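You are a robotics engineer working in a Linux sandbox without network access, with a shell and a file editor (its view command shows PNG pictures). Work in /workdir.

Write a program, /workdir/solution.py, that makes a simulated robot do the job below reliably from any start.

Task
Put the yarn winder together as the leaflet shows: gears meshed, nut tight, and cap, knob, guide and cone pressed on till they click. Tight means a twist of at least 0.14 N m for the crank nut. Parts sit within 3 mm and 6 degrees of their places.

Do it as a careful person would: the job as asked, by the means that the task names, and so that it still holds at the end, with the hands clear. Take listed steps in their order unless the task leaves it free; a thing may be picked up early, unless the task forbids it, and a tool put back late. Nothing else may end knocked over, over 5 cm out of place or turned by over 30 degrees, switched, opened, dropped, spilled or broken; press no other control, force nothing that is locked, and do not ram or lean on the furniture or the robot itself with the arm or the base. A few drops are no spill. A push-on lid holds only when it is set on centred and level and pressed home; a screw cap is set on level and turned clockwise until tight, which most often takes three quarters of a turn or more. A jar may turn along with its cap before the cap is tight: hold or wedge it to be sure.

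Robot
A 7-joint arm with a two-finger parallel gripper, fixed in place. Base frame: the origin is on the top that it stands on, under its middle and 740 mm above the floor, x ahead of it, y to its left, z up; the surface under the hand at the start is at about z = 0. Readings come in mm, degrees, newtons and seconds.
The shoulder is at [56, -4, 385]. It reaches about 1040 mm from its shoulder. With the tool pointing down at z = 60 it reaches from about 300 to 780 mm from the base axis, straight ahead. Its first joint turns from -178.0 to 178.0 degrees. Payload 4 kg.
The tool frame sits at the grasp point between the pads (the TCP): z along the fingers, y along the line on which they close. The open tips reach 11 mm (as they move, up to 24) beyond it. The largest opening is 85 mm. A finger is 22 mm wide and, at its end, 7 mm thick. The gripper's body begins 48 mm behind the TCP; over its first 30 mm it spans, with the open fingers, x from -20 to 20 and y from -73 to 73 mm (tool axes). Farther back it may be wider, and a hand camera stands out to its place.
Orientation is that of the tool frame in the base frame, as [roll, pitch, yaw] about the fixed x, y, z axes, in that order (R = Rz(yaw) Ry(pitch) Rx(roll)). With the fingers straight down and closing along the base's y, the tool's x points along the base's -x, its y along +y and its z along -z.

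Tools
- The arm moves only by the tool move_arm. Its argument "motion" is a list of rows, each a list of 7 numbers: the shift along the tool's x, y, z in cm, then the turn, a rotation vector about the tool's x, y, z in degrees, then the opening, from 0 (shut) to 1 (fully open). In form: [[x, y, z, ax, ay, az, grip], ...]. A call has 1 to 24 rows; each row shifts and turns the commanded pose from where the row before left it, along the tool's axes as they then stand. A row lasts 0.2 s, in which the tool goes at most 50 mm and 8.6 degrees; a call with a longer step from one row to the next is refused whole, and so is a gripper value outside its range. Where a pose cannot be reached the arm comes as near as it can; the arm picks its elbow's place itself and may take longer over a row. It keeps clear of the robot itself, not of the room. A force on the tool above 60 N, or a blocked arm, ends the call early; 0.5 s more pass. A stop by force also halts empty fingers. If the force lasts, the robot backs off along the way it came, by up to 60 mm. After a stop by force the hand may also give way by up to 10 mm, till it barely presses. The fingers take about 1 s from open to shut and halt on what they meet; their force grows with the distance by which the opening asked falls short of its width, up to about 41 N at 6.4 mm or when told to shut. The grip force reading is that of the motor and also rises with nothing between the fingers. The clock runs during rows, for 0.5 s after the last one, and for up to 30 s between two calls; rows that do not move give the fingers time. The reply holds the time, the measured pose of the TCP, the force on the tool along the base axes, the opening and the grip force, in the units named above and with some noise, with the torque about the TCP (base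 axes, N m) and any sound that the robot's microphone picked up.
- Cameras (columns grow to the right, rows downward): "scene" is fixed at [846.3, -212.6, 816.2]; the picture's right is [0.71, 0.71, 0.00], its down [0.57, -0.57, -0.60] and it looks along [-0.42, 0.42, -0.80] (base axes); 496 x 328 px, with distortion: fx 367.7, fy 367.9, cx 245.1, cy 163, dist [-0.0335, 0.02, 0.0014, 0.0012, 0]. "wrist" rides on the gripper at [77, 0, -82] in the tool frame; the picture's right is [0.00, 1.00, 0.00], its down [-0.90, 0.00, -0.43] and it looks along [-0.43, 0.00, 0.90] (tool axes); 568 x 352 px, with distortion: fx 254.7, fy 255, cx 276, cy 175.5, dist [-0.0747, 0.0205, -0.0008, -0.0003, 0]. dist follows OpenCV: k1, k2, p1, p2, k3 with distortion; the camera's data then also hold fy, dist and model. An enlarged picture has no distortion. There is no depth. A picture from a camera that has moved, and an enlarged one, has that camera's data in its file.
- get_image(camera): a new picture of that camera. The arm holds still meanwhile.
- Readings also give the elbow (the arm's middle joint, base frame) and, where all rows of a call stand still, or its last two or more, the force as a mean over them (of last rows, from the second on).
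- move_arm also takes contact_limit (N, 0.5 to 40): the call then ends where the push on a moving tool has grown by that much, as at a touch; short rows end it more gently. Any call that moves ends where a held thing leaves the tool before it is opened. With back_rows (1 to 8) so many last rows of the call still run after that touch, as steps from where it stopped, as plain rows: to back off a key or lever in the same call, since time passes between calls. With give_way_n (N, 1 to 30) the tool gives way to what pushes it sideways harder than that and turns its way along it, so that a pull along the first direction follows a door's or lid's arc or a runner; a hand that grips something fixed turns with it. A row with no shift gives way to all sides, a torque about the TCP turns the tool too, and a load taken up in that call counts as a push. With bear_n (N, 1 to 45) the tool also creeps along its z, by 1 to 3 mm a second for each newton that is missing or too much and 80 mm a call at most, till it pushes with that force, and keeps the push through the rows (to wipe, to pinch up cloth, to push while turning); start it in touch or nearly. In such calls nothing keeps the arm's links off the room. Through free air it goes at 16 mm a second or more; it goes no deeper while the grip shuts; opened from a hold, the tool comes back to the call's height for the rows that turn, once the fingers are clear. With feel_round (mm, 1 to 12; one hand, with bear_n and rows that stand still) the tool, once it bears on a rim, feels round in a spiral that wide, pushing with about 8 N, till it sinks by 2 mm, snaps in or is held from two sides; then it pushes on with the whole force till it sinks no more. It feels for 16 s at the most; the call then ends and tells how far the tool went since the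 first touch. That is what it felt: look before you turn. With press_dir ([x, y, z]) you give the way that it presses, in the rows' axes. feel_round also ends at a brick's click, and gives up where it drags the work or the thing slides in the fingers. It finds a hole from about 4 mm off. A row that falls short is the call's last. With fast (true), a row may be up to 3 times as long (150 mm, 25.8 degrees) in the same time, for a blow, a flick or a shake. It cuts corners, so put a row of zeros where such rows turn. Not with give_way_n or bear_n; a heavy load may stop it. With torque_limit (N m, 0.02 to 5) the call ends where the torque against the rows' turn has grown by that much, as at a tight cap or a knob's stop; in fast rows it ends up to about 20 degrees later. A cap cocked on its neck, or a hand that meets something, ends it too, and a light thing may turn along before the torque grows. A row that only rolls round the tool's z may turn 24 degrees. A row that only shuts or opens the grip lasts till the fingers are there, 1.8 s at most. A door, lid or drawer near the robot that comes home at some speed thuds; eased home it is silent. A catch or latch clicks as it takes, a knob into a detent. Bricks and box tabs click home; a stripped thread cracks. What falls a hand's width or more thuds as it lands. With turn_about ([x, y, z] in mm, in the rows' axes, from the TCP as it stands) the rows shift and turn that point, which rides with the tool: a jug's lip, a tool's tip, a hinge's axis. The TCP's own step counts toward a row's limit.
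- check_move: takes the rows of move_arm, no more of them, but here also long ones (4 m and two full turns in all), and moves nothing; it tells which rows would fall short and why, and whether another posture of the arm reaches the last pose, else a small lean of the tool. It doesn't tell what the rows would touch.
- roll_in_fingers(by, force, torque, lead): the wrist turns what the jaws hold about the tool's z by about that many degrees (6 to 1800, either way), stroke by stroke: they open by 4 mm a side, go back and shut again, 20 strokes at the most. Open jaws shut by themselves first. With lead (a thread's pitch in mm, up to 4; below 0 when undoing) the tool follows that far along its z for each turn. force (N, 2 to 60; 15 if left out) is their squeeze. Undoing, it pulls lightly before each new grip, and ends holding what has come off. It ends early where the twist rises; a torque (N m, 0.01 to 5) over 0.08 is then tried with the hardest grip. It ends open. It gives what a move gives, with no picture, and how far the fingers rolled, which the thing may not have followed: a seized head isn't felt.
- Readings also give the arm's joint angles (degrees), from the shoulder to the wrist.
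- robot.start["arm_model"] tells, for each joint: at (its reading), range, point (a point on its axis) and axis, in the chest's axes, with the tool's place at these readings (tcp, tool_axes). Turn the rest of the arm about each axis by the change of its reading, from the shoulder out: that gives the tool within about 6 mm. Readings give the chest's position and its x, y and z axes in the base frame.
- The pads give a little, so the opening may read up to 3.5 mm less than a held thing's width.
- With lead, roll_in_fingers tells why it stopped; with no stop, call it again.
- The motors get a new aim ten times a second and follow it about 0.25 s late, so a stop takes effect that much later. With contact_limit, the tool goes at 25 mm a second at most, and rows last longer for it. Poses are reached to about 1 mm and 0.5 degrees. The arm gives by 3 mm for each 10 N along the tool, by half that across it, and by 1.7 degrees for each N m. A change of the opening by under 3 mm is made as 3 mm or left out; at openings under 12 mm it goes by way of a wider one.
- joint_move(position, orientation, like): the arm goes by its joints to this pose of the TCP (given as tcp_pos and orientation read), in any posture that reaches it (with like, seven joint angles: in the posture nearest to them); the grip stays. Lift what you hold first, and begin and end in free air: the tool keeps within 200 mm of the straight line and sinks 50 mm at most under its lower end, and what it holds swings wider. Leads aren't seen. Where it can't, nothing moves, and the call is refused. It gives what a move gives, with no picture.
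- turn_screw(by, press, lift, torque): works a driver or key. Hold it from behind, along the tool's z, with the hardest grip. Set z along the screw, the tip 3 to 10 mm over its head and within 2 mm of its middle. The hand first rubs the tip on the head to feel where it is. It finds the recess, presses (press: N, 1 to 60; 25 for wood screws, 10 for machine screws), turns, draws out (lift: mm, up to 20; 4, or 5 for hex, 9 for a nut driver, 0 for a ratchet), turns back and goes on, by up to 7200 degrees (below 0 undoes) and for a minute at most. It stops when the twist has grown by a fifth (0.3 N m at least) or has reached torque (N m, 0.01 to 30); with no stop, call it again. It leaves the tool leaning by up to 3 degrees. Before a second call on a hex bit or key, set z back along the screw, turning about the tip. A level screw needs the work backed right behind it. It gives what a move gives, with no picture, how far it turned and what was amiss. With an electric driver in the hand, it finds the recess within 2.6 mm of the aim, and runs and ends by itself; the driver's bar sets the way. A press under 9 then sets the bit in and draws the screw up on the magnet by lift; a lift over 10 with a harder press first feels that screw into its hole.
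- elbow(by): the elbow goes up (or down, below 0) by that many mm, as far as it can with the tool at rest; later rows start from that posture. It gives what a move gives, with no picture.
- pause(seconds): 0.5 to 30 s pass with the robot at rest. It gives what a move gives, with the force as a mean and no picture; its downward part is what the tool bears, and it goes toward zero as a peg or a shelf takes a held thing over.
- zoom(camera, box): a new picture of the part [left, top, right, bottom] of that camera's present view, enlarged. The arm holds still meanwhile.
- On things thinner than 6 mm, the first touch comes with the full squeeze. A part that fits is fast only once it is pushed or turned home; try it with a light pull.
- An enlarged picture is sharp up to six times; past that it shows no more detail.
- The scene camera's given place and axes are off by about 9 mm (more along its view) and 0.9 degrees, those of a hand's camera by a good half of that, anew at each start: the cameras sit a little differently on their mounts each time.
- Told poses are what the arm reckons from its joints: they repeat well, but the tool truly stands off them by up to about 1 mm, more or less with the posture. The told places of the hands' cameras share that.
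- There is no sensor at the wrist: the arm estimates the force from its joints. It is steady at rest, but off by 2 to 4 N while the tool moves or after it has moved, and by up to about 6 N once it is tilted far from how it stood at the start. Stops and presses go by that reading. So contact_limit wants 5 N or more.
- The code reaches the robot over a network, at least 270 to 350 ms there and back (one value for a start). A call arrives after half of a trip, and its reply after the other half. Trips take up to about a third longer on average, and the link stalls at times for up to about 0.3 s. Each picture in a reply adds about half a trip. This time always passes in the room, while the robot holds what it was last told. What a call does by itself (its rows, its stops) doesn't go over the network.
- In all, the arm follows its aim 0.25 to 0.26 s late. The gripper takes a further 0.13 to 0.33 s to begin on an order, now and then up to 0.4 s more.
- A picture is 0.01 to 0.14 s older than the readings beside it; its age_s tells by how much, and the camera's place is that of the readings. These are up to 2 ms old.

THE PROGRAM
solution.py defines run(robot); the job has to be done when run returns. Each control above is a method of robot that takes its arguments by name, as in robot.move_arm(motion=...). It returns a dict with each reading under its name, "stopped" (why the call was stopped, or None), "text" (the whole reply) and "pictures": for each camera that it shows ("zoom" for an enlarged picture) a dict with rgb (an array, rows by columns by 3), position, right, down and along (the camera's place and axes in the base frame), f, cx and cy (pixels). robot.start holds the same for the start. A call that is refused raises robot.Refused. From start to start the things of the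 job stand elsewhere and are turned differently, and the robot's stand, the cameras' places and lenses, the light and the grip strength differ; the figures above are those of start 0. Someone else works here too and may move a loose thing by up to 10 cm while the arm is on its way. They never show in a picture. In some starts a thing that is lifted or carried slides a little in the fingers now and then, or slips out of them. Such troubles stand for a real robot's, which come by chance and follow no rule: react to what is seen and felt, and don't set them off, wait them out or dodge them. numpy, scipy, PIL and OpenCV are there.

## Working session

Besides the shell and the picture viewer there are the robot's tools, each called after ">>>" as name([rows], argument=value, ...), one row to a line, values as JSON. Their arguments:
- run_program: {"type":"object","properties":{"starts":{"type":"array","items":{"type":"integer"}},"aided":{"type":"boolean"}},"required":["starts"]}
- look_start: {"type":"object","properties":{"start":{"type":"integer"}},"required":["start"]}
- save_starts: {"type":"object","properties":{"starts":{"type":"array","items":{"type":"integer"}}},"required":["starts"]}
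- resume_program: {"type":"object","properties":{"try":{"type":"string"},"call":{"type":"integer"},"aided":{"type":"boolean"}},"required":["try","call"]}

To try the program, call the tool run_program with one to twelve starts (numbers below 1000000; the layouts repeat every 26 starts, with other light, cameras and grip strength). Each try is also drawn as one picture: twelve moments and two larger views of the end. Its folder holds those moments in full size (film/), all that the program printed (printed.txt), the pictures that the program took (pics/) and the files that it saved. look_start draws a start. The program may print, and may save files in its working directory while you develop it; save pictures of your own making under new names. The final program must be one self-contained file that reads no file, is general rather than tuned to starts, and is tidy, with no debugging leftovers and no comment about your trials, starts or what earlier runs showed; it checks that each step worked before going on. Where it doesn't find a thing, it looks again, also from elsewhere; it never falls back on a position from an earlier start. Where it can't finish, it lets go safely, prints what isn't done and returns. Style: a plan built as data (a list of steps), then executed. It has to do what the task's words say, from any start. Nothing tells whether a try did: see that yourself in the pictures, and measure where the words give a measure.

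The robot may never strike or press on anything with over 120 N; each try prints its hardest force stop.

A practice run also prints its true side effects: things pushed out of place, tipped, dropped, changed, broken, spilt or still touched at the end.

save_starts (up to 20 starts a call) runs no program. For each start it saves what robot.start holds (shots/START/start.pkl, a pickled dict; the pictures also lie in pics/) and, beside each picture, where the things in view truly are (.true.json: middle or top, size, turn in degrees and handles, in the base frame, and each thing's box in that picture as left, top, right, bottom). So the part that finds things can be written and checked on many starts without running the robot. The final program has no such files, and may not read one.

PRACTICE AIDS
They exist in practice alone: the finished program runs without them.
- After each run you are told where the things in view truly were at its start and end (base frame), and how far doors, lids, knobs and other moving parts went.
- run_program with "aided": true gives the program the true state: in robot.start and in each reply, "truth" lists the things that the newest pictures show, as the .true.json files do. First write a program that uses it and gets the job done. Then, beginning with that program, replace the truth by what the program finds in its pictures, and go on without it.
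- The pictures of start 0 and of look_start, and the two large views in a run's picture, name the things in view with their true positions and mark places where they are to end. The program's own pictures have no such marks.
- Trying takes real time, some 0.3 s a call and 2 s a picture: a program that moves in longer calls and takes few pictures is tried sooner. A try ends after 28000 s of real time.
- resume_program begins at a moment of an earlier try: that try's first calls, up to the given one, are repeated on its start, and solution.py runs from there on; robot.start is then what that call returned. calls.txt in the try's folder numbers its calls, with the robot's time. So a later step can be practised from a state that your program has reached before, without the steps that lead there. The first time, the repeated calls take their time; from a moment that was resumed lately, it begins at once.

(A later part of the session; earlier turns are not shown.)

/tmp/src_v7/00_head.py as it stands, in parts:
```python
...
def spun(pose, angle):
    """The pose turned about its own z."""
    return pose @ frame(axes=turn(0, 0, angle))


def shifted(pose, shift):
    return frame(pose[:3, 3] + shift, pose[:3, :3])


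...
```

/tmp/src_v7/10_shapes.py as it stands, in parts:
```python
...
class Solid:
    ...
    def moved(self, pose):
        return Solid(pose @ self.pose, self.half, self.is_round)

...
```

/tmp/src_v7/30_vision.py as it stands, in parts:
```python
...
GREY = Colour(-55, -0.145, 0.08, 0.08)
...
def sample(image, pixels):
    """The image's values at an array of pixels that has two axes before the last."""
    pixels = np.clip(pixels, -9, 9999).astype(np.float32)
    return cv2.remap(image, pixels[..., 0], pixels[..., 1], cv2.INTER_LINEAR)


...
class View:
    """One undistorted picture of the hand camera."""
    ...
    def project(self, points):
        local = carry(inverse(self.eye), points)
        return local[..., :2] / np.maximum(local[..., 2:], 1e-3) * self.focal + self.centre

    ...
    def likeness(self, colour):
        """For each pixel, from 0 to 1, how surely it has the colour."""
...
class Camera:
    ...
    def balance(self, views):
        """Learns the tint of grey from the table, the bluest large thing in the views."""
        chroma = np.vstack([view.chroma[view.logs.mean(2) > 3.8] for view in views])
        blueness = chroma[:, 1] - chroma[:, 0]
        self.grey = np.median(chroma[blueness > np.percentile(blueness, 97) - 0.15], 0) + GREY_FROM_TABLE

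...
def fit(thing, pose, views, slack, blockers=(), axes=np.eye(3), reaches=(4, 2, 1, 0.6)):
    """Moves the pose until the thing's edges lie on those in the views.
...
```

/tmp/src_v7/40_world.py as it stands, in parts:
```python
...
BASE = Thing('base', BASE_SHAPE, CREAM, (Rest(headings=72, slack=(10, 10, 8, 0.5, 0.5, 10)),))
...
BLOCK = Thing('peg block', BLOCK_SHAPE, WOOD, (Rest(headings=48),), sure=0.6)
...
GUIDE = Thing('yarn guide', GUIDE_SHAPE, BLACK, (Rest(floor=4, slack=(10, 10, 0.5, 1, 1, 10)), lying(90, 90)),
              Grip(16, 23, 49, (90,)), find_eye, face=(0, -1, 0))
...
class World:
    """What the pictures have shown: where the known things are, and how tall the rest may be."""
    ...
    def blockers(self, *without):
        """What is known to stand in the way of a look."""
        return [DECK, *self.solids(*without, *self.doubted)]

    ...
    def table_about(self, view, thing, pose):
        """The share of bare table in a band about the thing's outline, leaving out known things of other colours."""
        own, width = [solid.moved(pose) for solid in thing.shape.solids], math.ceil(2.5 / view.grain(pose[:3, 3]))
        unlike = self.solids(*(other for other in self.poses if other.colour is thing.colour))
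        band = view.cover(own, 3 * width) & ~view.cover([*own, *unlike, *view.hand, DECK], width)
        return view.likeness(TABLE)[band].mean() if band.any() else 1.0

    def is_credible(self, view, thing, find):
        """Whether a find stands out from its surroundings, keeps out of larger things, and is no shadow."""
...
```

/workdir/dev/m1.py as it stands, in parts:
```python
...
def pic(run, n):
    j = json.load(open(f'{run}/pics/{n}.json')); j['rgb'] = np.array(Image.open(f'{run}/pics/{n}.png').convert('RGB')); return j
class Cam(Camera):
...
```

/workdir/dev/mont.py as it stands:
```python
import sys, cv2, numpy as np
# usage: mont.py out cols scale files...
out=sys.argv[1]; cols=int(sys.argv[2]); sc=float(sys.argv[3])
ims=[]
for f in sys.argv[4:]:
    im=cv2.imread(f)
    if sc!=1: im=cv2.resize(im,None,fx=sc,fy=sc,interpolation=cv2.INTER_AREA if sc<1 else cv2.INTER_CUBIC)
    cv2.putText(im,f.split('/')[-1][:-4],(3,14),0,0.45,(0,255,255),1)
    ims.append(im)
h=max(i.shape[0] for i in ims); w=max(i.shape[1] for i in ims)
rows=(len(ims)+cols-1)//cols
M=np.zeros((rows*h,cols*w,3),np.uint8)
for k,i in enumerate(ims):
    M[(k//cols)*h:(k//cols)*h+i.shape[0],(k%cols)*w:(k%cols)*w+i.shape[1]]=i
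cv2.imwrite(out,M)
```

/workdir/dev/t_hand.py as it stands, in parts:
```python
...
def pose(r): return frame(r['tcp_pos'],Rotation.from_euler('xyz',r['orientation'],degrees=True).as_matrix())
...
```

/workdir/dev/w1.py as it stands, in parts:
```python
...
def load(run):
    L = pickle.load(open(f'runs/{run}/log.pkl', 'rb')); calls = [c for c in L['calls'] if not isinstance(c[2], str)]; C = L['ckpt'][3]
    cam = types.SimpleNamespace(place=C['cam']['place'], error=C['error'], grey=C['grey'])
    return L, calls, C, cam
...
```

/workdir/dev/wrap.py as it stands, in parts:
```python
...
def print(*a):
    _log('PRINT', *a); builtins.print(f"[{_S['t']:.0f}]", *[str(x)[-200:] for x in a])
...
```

>>> run_program(starts=[1119,1120,1121,1122,1123,1124,1125,1126,1127,1128,1129,1138])

```text
start 1119: the program ran to its end; ended at 828 s after 321 calls; force stops 0; side effects: none; picture: runs/067_start1119/film.png
truly, at the start (base frame, mm): small gear middle [408.0, 135.0, 27.0], turned -89.0 degrees; idler gear middle [320.0, 217.0, 12.0], turned -25.0 degrees; crank gear middle [504.0, 344.0, 13.0], turned 101.0 degrees; crank nut middle [911.0, 196.0, 8.0], turned -126.0 degrees; axle cap middle [624.0, 92.0, 8.0], turned 52.0 degrees; crank knob middle [776.0, -31.0, 9.0], turned 85.0 degrees; yarn guide middle [801.0, 265.0, 69.0], turned -6.0 degrees; winding cone middle [604.0, 127.0, 38.0], turned -49.0 degrees
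truly, at the end (base frame, mm): small gear middle [480.0, 245.0, 45.0], turned -75.0 degrees; idler gear middle [525.0, 245.0, 30.0], turned -78.0 degrees; crank gear middle [593.0, 245.0, 31.0], turned -40.0 degrees; crank nut middle [593.0, 245.0, 50.0], turned -140.0 degrees; axle cap middle [525.0, 245.0, 51.0], turned 70.0 degrees; crank knob middle [615.0, 227.0, 48.0], turned -58.0 degrees; yarn guide middle [405.0, 245.0, 82.0], turned -3.0 degrees; winding cone middle [475.0, 248.0, 115.0], turned -31.0 degrees; leaflet middle [480.0, 508.0, 133.0], turned 0.0 degrees; peg block middle [752.0, 269.0, 17.0], turned -6.0 degrees

start 1120: the program ran to its end; ended at 827 s after 331 calls; force stops 0; side effects: none; picture: runs/067_start1120/film.png
truly, at the start (base frame, mm): small gear middle [363.0, 397.0, 27.0], turned -112.0 degrees; idler gear middle [272.0, 316.0, 12.0], turned 7.0 degrees; crank gear middle [417.0, 155.0, 13.0], turned -2.0 degrees; crank nut middle [578.0, 426.0, 8.0], turned -56.0 degrees; axle cap middle [530.0, 215.0, 8.0], turned 129.0 degrees; crank knob middle [648.0, 414.0, 9.0], turned 29.0 degrees; yarn guide middle [851.0, 259.0, 69.0], turned 27.0 degrees; winding cone middle [602.0, 369.0, 30.0], turned 106.0 degrees; leaflet middle [520.0, 574.0, 133.0], turned 0.0 degrees
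truly, at the end (base frame, mm): small gear middle [480.0, 295.0, 45.0], turned -112.0 degrees; idler gear middle [525.0, 295.0, 30.0], turned 14.0 degrees; crank gear middle [593.0, 295.0, 31.0], turned -36.0 degrees; crank nut middle [593.0, 295.0, 50.0], turned -57.0 degrees; axle cap middle [525.0, 295.0, 51.0], turned 143.0 degrees; crank knob middle [616.0, 279.0, 48.0], turned 109.0 degrees; yarn guide middle [405.0, 295.0, 82.0], turned -1.0 degrees; winding cone middle [484.0, 296.0, 114.0], turned -166.0 degrees; peg block middle [807.0, 236.0, 17.0], turned 27.0 degrees; leaflet middle [520.0, 574.0, 133.0], turned 0.0 degrees
put on the nut: the crank nut is not where it was seen

start 1121: the program ran to its end; ended at 1082 s after 507 calls; force stops 0; side effects: none; picture: runs/067_start1121/film.png
truly, at the start (base frame, mm): small gear middle [300.0, 251.0, 27.0], turned -61.0 degrees; idler gear middle [440.0, 403.0, 12.0], turned -48.0 degrees; crank gear middle [191.0, 329.0, 13.0], turned 50.0 degrees; crank nut middle [516.0, 411.0, 8.0], turned -163.0 degrees; axle cap middle [607.0, 399.0, 8.0], turned -10.0 degrees; crank knob middle [832.0, 262.0, 9.0], turned 136.0 degrees; yarn guide middle [808.0, 353.0, 69.0], turned -6.0 degrees; winding cone middle [618.0, 223.0, 30.0], turned -43.0 degrees; leaflet middle [470.0, 574.0, 133.0], turned 0.0 degrees
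truly, at the end (base frame, mm): small gear middle [430.0, 295.0, 45.0], turned -86.0 degrees; idler gear middle [475.0, 295.0, 30.0], turned -37.0 degrees; crank gear middle [543.0, 295.0, 31.0], turned -34.0 degrees; crank nut middle [543.0, 295.0, 50.0], turned -178.0 degrees; axle cap middle [476.0, 295.0, 51.0], turned 14.0 degrees; crank knob middle [566.0, 279.0, 48.0], turned 14.0 degrees; yarn guide middle [808.0, 353.0, 69.0], turned -6.0 degrees; winding cone middle [618.0, 223.0, 30.0], turned -43.0 degrees; leaflet middle [470.0, 574.0, 133.0], turned 0.0 degrees
press on the cap: the axle cap is not where it was seen
press in the guide: the yarn guide cannot be made out
press in the guide: the yarn guide cannot be made out
press in the guide: the yarn guide cannot be made out
press in the guide: the yarn guide cannot be made out
press in the guide: the yarn guide cannot be made out
press in the guide: the yarn guide cannot be made out
Not done: press in the guide, press on the cone

start 1122: the program ran to its end; ended at 818 s after 327 calls; force stops 0; side effects: none; picture: runs/067_start1122/film.png
truly, at the start (base frame, mm): small gear middle [328.0, 352.0, 27.0], turned -141.0 degrees; idler gear middle [508.0, 107.0, 12.0], turned 141.0 degrees; crank gear middle [328.0, 108.0, 13.0], turned -84.0 degrees; crank nut middle [524.0, 348.0, 8.0], turned 96.0 degrees; axle cap middle [579.0, 176.0, 8.0], turned 44.0 degrees; crank knob middle [566.0, 400.0, 9.0], turned -115.0 degrees; yarn guide middle [924.0, 370.0, 69.0], turned 4.0 degrees; winding cone middle [697.0, 110.0, 39.0], turned 92.0 degrees; leaflet middle [577.0, 555.0, 133.0], turned -1.0 degrees; ledge peg middle [119.0, 285.0, 25.0], turned 0.0 degrees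; flower painting middle [65.0, 405.0, 60.0], turned 0.0 degrees; peg stand middle [95.0, 285.0, 13.0], turned 0.0 degrees; ledge peg middle [71.0, 285.0, 25.0], turned 0.0 degrees; brass nut middle [125.0, 200.0, 8.0], turned 180.0 degrees; slotted block middle [65.0, 405.0, 10.0], turned 0.0 degrees
truly, at the end (base frame, mm): small gear middle [530.0, 295.0, 45.0], turned -149.0 degrees; idler gear middle [575.0, 295.0, 30.0], turned 117.0 degrees; crank gear middle [643.0, 295.0, 31.0], turned -39.0 degrees; crank nut middle [643.0, 295.0, 50.0], turned 96.0 degrees; axle cap middle [575.0, 295.0, 51.0], turned 60.0 degrees; crank knob middle [665.0, 277.0, 48.0], turned -70.0 degrees; yarn guide middle [455.0, 295.0, 82.0], turned 0.0 degrees; winding cone middle [531.0, 299.0, 114.0], turned -104.0 degrees; leaflet middle [577.0, 555.0, 133.0], turned -1.0 degrees
put on the small gear: the small gear is not where it was seen

start 1123: the program ran to its end; ended at 871 s after 351 calls; force stops 0; side effects: none; picture: runs/067_start1123/film.png
truly, at the start (base frame, mm): small gear middle [457.0, 320.0, 27.0], turned -136.0 degrees; idler gear middle [249.0, 339.0, 12.0], turned 75.0 degrees; crank gear middle [151.0, 233.0, 13.0], turned 107.0 degrees; crank nut middle [765.0, 231.0, 8.0], turned -62.0 degrees; axle cap middle [481.0, 95.0, 8.0], turned 77.0 degrees; crank knob middle [458.0, 143.0, 9.0], turned 72.0 degrees; yarn guide middle [759.0, 348.0, 69.0], turned 2.0 degrees; winding cone middle [532.0, 98.0, 39.0], turned 15.0 degrees; leaflet middle [470.0, 524.0, 133.0], turned 0.0 degrees; peg block middle [709.0, 345.0, 17.0], turned 2.0 degrees
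truly, at the end (base frame, mm): small gear middle [430.0, 245.0, 45.0], turned -132.0 degrees; idler gear middle [476.0, 244.0, 30.0], turned 41.0 degrees; crank gear middle [543.0, 245.0, 31.0], turned -43.0 degrees; crank nut middle [543.0, 245.0, 50.0], turned -91.0 degrees; axle cap middle [475.0, 245.0, 51.0], turned -133.0 degrees; crank knob middle [564.0, 226.0, 48.0], turned -113.0 degrees; yarn guide middle [355.0, 245.0, 82.0], turned -1.0 degrees; winding cone middle [428.0, 248.0, 114.0], turned -60.0 degrees; leaflet middle [470.0, 524.0, 133.0], turned 0.0 degrees; peg block middle [709.0, 345.0, 17.0], turned 2.0 degrees
mesh the idler gear: the idler gear slipped out of the fingers

start 1124: the program ran to its end; ended at 861 s after 333 calls; force stops 0; side effects: none; picture: runs/067_start1124/film.png
truly, at the start (base frame, mm): small gear middle [428.0, 166.0, 27.0], turned -86.0 degrees; idler gear middle [246.0, 201.0, 12.0], turned 87.0 degrees; crank gear middle [394.0, 64.0, 13.0], turned 96.0 degrees; crank nut middle [650.0, 155.0, 8.0], turned -24.0 degrees; axle cap middle [716.0, 162.0, 8.0], turned -21.0 degrees; crank knob middle [507.0, 84.0, 9.0], turned -130.0 degrees; yarn guide middle [765.0, 263.0, 69.0], turned -17.0 degrees; winding cone middle [875.0, 145.0, 33.0], turned 175.0 degrees; leaflet middle [525.0, 476.0, 133.0], turned 6.0 degrees
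truly, at the end (base frame, mm): small gear middle [430.0, 245.0, 45.0], turned -71.0 degrees; idler gear middle [475.0, 245.0, 30.0], turned 55.0 degrees; crank gear middle [543.0, 245.0, 31.0], turned -42.0 degrees; crank nut middle [543.0, 245.0, 50.0], turned -23.0 degrees; axle cap middle [475.0, 245.0, 51.0], turned 42.0 degrees; crank knob middle [564.0, 226.0, 48.0], turned -60.0 degrees; yarn guide middle [355.0, 245.0, 82.0], turned -1.0 degrees; winding cone middle [431.0, 249.0, 114.0], turned -93.0 degrees; leaflet middle [525.0, 476.0, 133.0], turned 6.0 degrees; peg block middle [717.0, 278.0, 17.0], turned -17.0 degrees

start 1125: the program ran to its end; ended at 898 s after 357 calls; force stops 0; side effects: none; picture: runs/067_start1125/film.png
truly, at the start (base frame, mm): small gear middle [550.0, -21.0, 27.0], turned -9.0 degrees; idler gear middle [806.0, 168.0, 12.0], turned -15.0 degrees; crank gear middle [559.0, 200.0, 13.0], turned 122.0 degrees; crank nut middle [391.0, 143.0, 8.0], turned -28.0 degrees; axle cap middle [354.0, 73.0, 8.0], turned 117.0 degrees; crank knob middle [484.0, -104.0, 9.0], turned 96.0 degrees; yarn guide middle [223.0, -236.0, 69.0], turned -174.0 degrees; winding cone middle [342.0, -194.0, 43.0], turned 100.0 degrees; leaflet middle [628.0, -156.0, 133.0], turned -136.0 degrees; peg block middle [273.0, -230.0, 17.0], turned -174.0 degrees
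truly, at the end (base frame, mm): small gear middle [470.0, 53.0, 45.0], turned -7.0 degrees; idler gear middle [438.0, 21.0, 30.0], turned -60.0 degrees; crank gear middle [390.0, -27.0, 31.0], turned 180.0 degrees; crank nut middle [390.0, -27.0, 50.0], turned -34.0 degrees; axle cap middle [438.0, 21.0, 51.0], turned 116.0 degrees; crank knob middle [362.0, -27.0, 48.0], turned 133.0 degrees; yarn guide middle [524.0, 106.0, 82.0], turned -135.0 degrees; winding cone middle [475.0, 53.0, 114.0], turned 178.0 degrees; leaflet middle [628.0, -156.0, 133.0], turned -136.0 degrees; peg block middle [273.0, -230.0, 17.0], turned -174.0 degrees
put on the nut: the crank nut is not where it was seen

start 1126: the program ran to its end; ended at 870 s after 347 calls; force stops 0; side effects: none; picture: runs/067_start1126/film.png
truly, at the start (base frame, mm): small gear middle [50.0, 366.0, 27.0], turned 60.0 degrees; idler gear middle [323.0, 391.0, 12.0], turned -165.0 degrees; crank gear middle [341.0, 180.0, 13.0], turned -115.0 degrees; crank nut middle [630.0, 190.0, 8.0], turned -4.0 degrees; axle cap middle [461.0, 200.0, 8.0], turned 122.0 degrees; crank knob middle [797.0, 136.0, 9.0], turned 87.0 degrees; yarn guide middle [710.0, 326.0, 69.0], turned -18.0 degrees; winding cone middle [509.0, 307.0, 40.0], turned -55.0 degrees; leaflet middle [347.0, 557.0, 133.0], turned 3.0 degrees; peg block middle [663.0, 341.0, 17.0], turned -18.0 degrees
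truly, at the end (base frame, mm): small gear middle [330.0, 295.0, 45.0], turned -33.0 degrees; idler gear middle [375.0, 295.0, 30.0], turned -149.0 degrees; crank gear middle [443.0, 295.0, 31.0], turned -62.0 degrees; crank nut middle [443.0, 295.0, 50.0], turned 11.0 degrees; axle cap middle [375.0, 295.0, 51.0], turned -158.0 degrees; crank knob middle [456.0, 271.0, 48.0], turned -27.0 degrees; yarn guide middle [255.0, 295.0, 82.0], turned -1.0 degrees; winding cone middle [331.0, 299.0, 114.0], turned -105.0 degrees; leaflet middle [347.0, 557.0, 133.0], turned 3.0 degrees; peg block middle [663.0, 341.0, 17.0], turned -18.0 degrees
press on the cap: the fingers did not close on the axle cap

start 1127: the program ran to its end; ended at 840 s after 332 calls; force stops 0; side effects: none; picture: runs/067_start1127/film.png
truly, at the start (base frame, mm): small gear middle [486.0, 392.0, 27.0], turned 96.0 degrees; idler gear middle [266.0, 420.0, 12.0], turned -121.0 degrees; crank gear middle [387.0, 46.0, 13.0], turned -154.0 degrees; crank nut middle [568.0, 431.0, 8.0], turned 87.0 degrees; axle cap middle [725.0, 269.0, 8.0], turned -106.0 degrees; crank knob middle [689.0, 390.0, 9.0], turned -38.0 degrees; yarn guide middle [887.0, 357.0, 69.0], turned -3.0 degrees; winding cone middle [662.0, 202.0, 38.0], turned -55.0 degrees; ledge peg middle [119.0, 285.0, 25.0], turned 0.0 degrees; flower painting middle [65.0, 405.0, 60.0], turned 0.0 degrees; peg stand middle [95.0, 285.0, 13.0], turned 0.0 degrees; ledge peg middle [71.0, 285.0, 25.0], turned 0.0 degrees; brass nut middle [125.0, 200.0, 8.0], turned 180.0 degrees; slotted block middle [65.0, 405.0, 10.0], turned 0.0 degrees; leaflet middle [570.0, 573.0, 133.0], turned 0.0 degrees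; brass nut middle [65.0, 200.0, 8.0], turned 180.0 degrees
truly, at the end (base frame, mm): small gear middle [530.0, 295.0, 45.0], turned 102.0 degrees; idler gear middle [576.0, 294.0, 30.0], turned -125.0 degrees; crank gear middle [643.0, 295.0, 31.0], turned -41.0 degrees; crank nut middle [643.0, 295.0, 50.0], turned 87.0 degrees; axle cap middle [576.0, 295.0, 51.0], turned -92.0 degrees; crank knob middle [664.0, 277.0, 48.0], turned -115.0 degrees; yarn guide middle [455.0, 295.0, 82.0], turned 0.0 degrees; winding cone middle [528.0, 299.0, 114.0], turned -60.0 degrees; leaflet middle [570.0, 573.0, 133.0], turned 0.0 degrees; peg block middle [837.0, 360.0, 17.0], turned -3.0 degrees
mesh the idler gear: the fingers did not close on the idler gear

start 1128: the program ran to its end; ended at 883 s after 351 calls; force stops 0; side effects: none; picture: runs/067_start1128/film.png
truly, at the start (base frame, mm): small gear middle [341.0, 127.0, 27.0], turned 86.0 degrees; idler gear middle [211.0, 330.0, 12.0], turned 127.0 degrees; crank gear middle [431.0, 142.0, 13.0], turned 20.0 degrees; crank nut middle [615.0, 128.0, 8.0], turned -161.0 degrees; axle cap middle [402.0, 412.0, 8.0], turned -130.0 degrees; crank knob middle [732.0, 111.0, 9.0], turned -58.0 degrees; yarn guide middle [716.0, 374.0, 69.0], turned -6.0 degrees; winding cone middle [609.0, 199.0, 38.0], turned 97.0 degrees
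truly, at the end (base frame, mm): small gear middle [380.0, 295.0, 45.0], turned 97.0 degrees; idler gear middle [426.0, 295.0, 30.0], turned 76.0 degrees; crank gear middle [493.0, 295.0, 31.0], turned -33.0 degrees; crank nut middle [493.0, 295.0, 50.0], turned -160.0 degrees; axle cap middle [426.0, 295.0, 51.0], turned -132.0 degrees; crank knob middle [517.0, 280.0, 48.0], turned -94.0 degrees; yarn guide middle [305.0, 295.0, 82.0], turned 0.0 degrees; winding cone middle [378.0, 299.0, 114.0], turned -60.0 degrees; leaflet middle [413.0, 570.0, 133.0], turned 0.0 degrees; peg block middle [667.0, 379.0, 17.0], turned -6.0 degrees
put on the small gear: the small gear is not where it was seen
press on the cone: the winding cone does not click

start 1129: the program ran to its end; ended at 1036 s after 410 calls; force stops 0; side effects: none; picture: runs/067_start1129/film.png
truly, at the start (base frame, mm): small gear middle [283.0, 139.0, 27.0], turned -5.0 degrees; idler gear middle [127.0, 474.0, 12.0], turned 4.0 degrees; crank gear middle [304.0, 404.0, 13.0], turned -108.0 degrees; crank nut middle [581.0, 201.0, 8.0], turned -165.0 degrees; axle cap middle [695.0, 91.0, 8.0], turned -72.0 degrees; crank knob middle [477.0, 423.0, 9.0], turned -94.0 degrees; yarn guide middle [759.0, 293.0, 69.0], turned -17.0 degrees; winding cone middle [386.0, 101.0, 39.0], turned 159.0 degrees; leaflet middle [420.0, 574.0, 133.0], turned 0.0 degrees; ledge peg middle [-31.0, 285.0, 25.0], turned 0.0 degrees
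truly, at the end (base frame, mm): small gear middle [380.0, 295.0, 45.0], turned 72.0 degrees; idler gear middle [426.0, 295.0, 30.0], turned -52.0 degrees; crank gear middle [493.0, 295.0, 31.0], turned -61.0 degrees; crank nut middle [493.0, 295.0, 50.0], turned -150.0 degrees; axle cap middle [426.0, 295.0, 51.0], turned -26.0 degrees; crank knob middle [507.0, 271.0, 48.0], turned -59.0 degrees; yarn guide middle [305.0, 295.0, 82.0], turned 1.0 degrees; winding cone middle [376.0, 296.0, 114.0], turned -17.0 degrees; leaflet middle [420.0, 574.0, 133.0], turned 0.0 degrees; peg block middle [711.0, 307.0, 17.0], turned -17.0 degrees
put on the small gear: the small gear slipped out of the fingers
put on the small gear: the small gear slipped out of the fingers
put on the small gear: the small gear slipped out of the fingers
put on the small gear: the small gear is not where it was seen
mesh the crank gear: the crank gear slipped out of the fingers

start 1138: the program ran to its end; ended at 929 s after 370 calls; force stops 0; side effects: none; picture: runs/067_start1138/film.png
truly, at the start (base frame, mm): small gear middle [332.0, 225.0, 27.0], turned -32.0 degrees; idler gear middle [395.0, 358.0, 12.0], turned -113.0 degrees; crank gear middle [189.0, 195.0, 13.0], turned 43.0 degrees; crank nut middle [868.0, 66.0, 8.0], turned -40.0 degrees; axle cap middle [727.0, 26.0, 8.0], turned -171.0 degrees; crank knob middle [436.0, 121.0, 9.0], turned -167.0 degrees; yarn guide middle [847.0, 261.0, 69.0], turned -1.0 degrees; winding cone middle [581.0, 344.0, 38.0], turned 165.0 degrees; leaflet middle [520.0, 524.0, 133.0], turned 0.0 degrees; brass nut middle [75.0, 150.0, 8.0], turned 180.0 degrees
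truly, at the end (base frame, mm): small gear middle [480.0, 245.0, 45.0], turned -19.0 degrees; idler gear middle [525.0, 245.0, 30.0], turned -108.0 degrees; crank gear middle [593.0, 245.0, 31.0], turned -44.0 degrees; crank nut middle [593.0, 245.0, 50.0], turned -41.0 degrees; axle cap middle [525.0, 245.0, 51.0], turned -109.0 degrees; crank knob middle [613.0, 226.0, 48.0], turned -86.0 degrees; yarn guide middle [405.0, 245.0, 82.0], turned 5.0 degrees; winding cone middle [481.0, 249.0, 114.0], turned -95.0 degrees; leaflet middle [520.0, 524.0, 133.0], turned 0.0 degrees; peg block middle [798.0, 262.0, 17.0], turned -1.0 degrees
put on the small gear: the small gear is not where it was seen
```

```bash
cd /workdir && python3 - <<'EOF'
import json,glob
fs=sorted(glob.glob('/workdir/runs/067_start1121/pics/*_zoom.json'))
print(len(fs))
for f in fs[-130:-85]:
    j=json.load(open(f))
    print(f[-13:-10], [round(v) for v in j['position']], [round(v,2) for v in j['along']], round(j['f']), end=' | ')
EOF
P=runs/067_start1121/pics; python3 dev/mont.py out/k.png 5 0.45 $(ls $P/*_zoom.png | tail -112 | head -25)
```

```text
213
308 [637, 256, 184] [0.82, 0.47, -0.34] 237 | 309 [637, 256, 184] [0.82, 0.47, -0.34] 268 | 310 [637, 256, 184] [0.82, 0.47, -0.34] 237 | 314 [574, 385, 312] [0.8, -0.14, -0.58] 237 | 315 [574, 385, 312] [0.8, -0.14, -0.58] 419 | 316 [574, 385, 312] [0.8, -0.14, -0.58] 410 | 317 [574, 385, 312] [0.8, -0.14, -0.58] 593 | 318 [574, 385, 312] [0.8, -0.14, -0.58] 1508 | 322 [718, 151, 133] [0.37, 0.92, -0.1] 397 | 323 [718, 151, 133] [0.37, 0.92, -0.1] 1325 | 324 [718, 151, 133] [0.37, 0.92, -0.1] 237 | 330 [725, 206, 364] [0.17, 0.29, -0.94] 237 | 331 [725, 206, 364] [0.17, 0.29, -0.94] 540 | 332 [725, 206, 364] [0.17, 0.29, -0.94] 596 | 333 [725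, 206, 364] [0.17, 0.29, -0.94] 1513 | 338 [638, 256, 185] [0.81, 0.47, -0.34] 397 | 339 [638, 256, 185] [0.81, 0.47, -0.34] 1248 | 340 [638, 256, 185] [0.81, 0.47, -0.34] 237 | 341 [638, 256, 185] [0.81, 0.47, -0.34] 268 | 342 [638, 256, 185] [0.81, 0.47, -0.34] 237 | 346 [574, 386, 313] [0.8, -0.15, -0.58] 237 | 347 [574, 386, 313] [0.8, -0.15, -0.58] 420 | 348 [574, 386, 313] [0.8, -0.15, -0.58] 593 | 349 [574, 386, 313] [0.8, -0.15, -0.58] 1508 | 354 [718, 152, 133] [0.37, 0.92, -0.1] 397 | 355 [718, 152, 133] [0.37, 0.92, -0.1] 1330 | 356 [718, 152, 133] [0.37, 0.92, -0.1] 237 | 361 [726, 206, 364] [0.17, 0.29, -0.94] 237 | 362 [726, 206, 364] [0.17, 0.29, -0.94] 544 | 363 [726, 206, 364] [0.17, 0.29, -0.94] 549 | 364 [726, 206, 364] [0.17, 0.29, -0.94] 596 | 365 [726, 206, 364] [0.17, 0.29, -0.94] 1490 | 370 [637, 256, 184] [0.82, 0.47, -0.33] 397 | 371 [637, 256, 184] [0.82, 0.47, -0.33] 1251 | 372 [637, 256, 184] [0.82, 0.47, -0.33] 237 | 373 [637, 256, 184] [0.82, 0.47, -0.33] 268 | 374 [637, 256, 184] [0.82, 0.47, -0.33] 237 | 378 [573, 385, 312] [0.8, -0.14, -0.58] 237 | 379 [574, 385, 313] [0.8, -0.14, -0.58] 420 | 380 [574, 385, 313] [0.8, -0.14, -0.58] 593 | 381 [574, 385, 313] [0.8, -0.14, -0.58] 1508 | 386 [718, 151, 133] [0.37, 0.92, -0.1] 395 | 387 [718, 151, 133] [0.37, 0.92, -0.1] 1325 | 388 [718, 151, 133] [0.37, 0.92, -0.1] 237 | 393 [726, 206, 365] [0.17, 0.29, -0.94] 237 | 
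```

View /workdir/out/k.png

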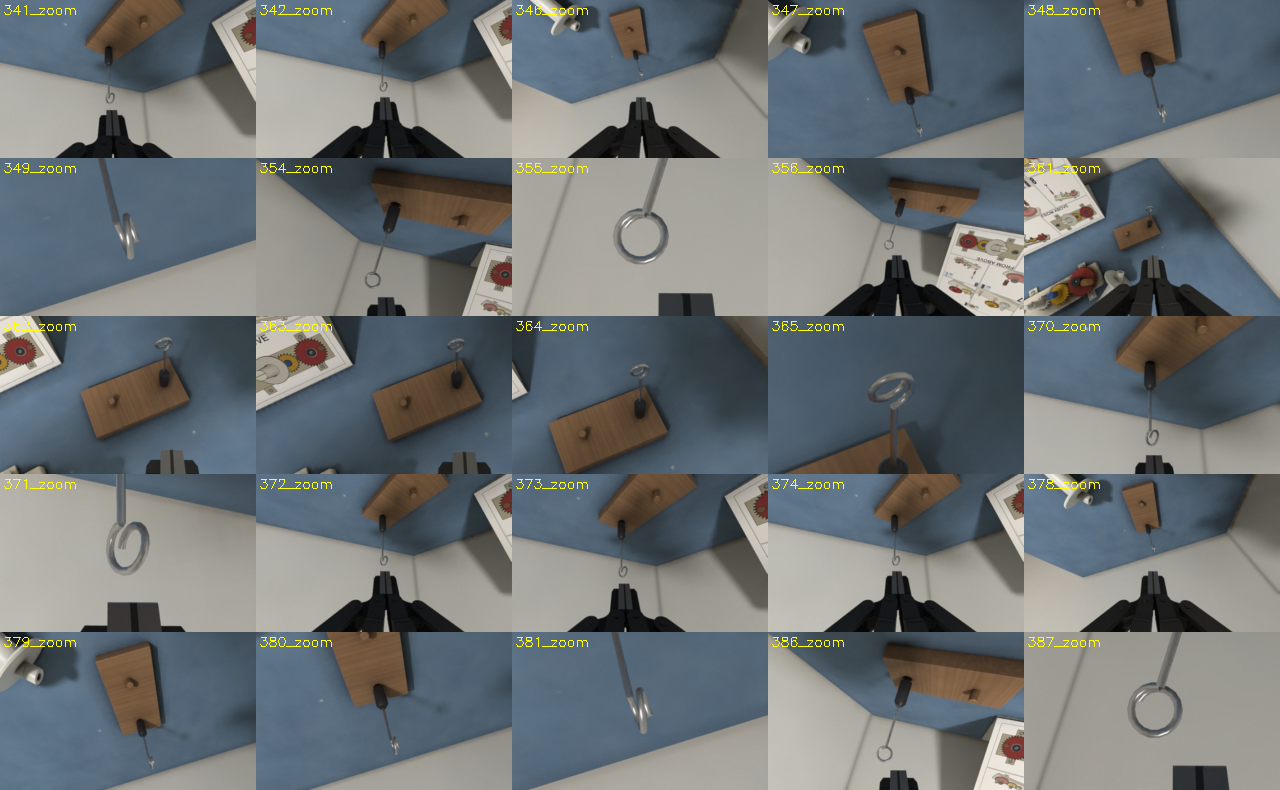

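```bash
cd /workdir && cat > dev/m7.py <<'EOF'
import sys; sys.path.insert(0, '/workdir/dev')
from m1 import *
run = 'runs/067_start1121'
L = pickle.load(open('runs/066_start601/log.pkl', 'rb')); C = L['ckpt'][3]
cam = Cam(C['cam']['place']); V = lambda n: View(pic(run, f'{n:03d}_zoom'), cam, 0)
ns = sorted(int(f[-13:-10]) for f in glob.glob(run + '/pics/*_zoom.json'))
cam.balance([V(n) for n in ns[:3]])
object.__setattr__(GUIDE, 'settle', None)
w = World(cam); w.poses = {BASE: C['poses']['base'], BLOCK: C['poses']['peg block']}; w.doubted = {GUIDE}
for n in (322, 338, 354, 370, 386, 348, 364):
    v = V(n)
    f = max((fit(GUIDE, shifted(spun(C['poses']['yarn guide'], 0), d), [v], (8, 8, 8, 1, 1, 3), w.blockers(GUIDE)) for d in itertools.product((-8, 0, 8), repeat=3)), key=lambda f: f.support)
    bulk = GUIDE.shape.bulk[0].moved(f.pose)
    grey = sample(v.likeness(GREY), v.project((bulk.corners + bulk.pose[:3, 3]) / 2)[None]).mean()
    share = w.table_about(v, GUIDE, f.pose)
    print(n, f'score {f.score:.2f} table {share:.2f} weighted {f.score * (share + 0.2):.2f} grey {grey:.2f}', w.is_credible(v, GUIDE, f))
EOF
python3 dev/m7.py
```

```text
322 score 0.42 table 0.41 weighted 0.26 grey 0.98 False
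338 score 0.39 table 0.58 weighted 0.30 grey 0.95 True
354 score 0.42 table 0.42 weighted 0.26 grey 0.99 False
370 score 0.38 table 0.56 weighted 0.28 grey 0.94 False
386 score 0.41 table 0.41 weighted 0.25 grey 0.99 False
348 score 0.56 table 0.91 weighted 0.63 grey 0.72 True
364 score 0.54 table 1.00 weighted 0.64 grey 0.72 True
```

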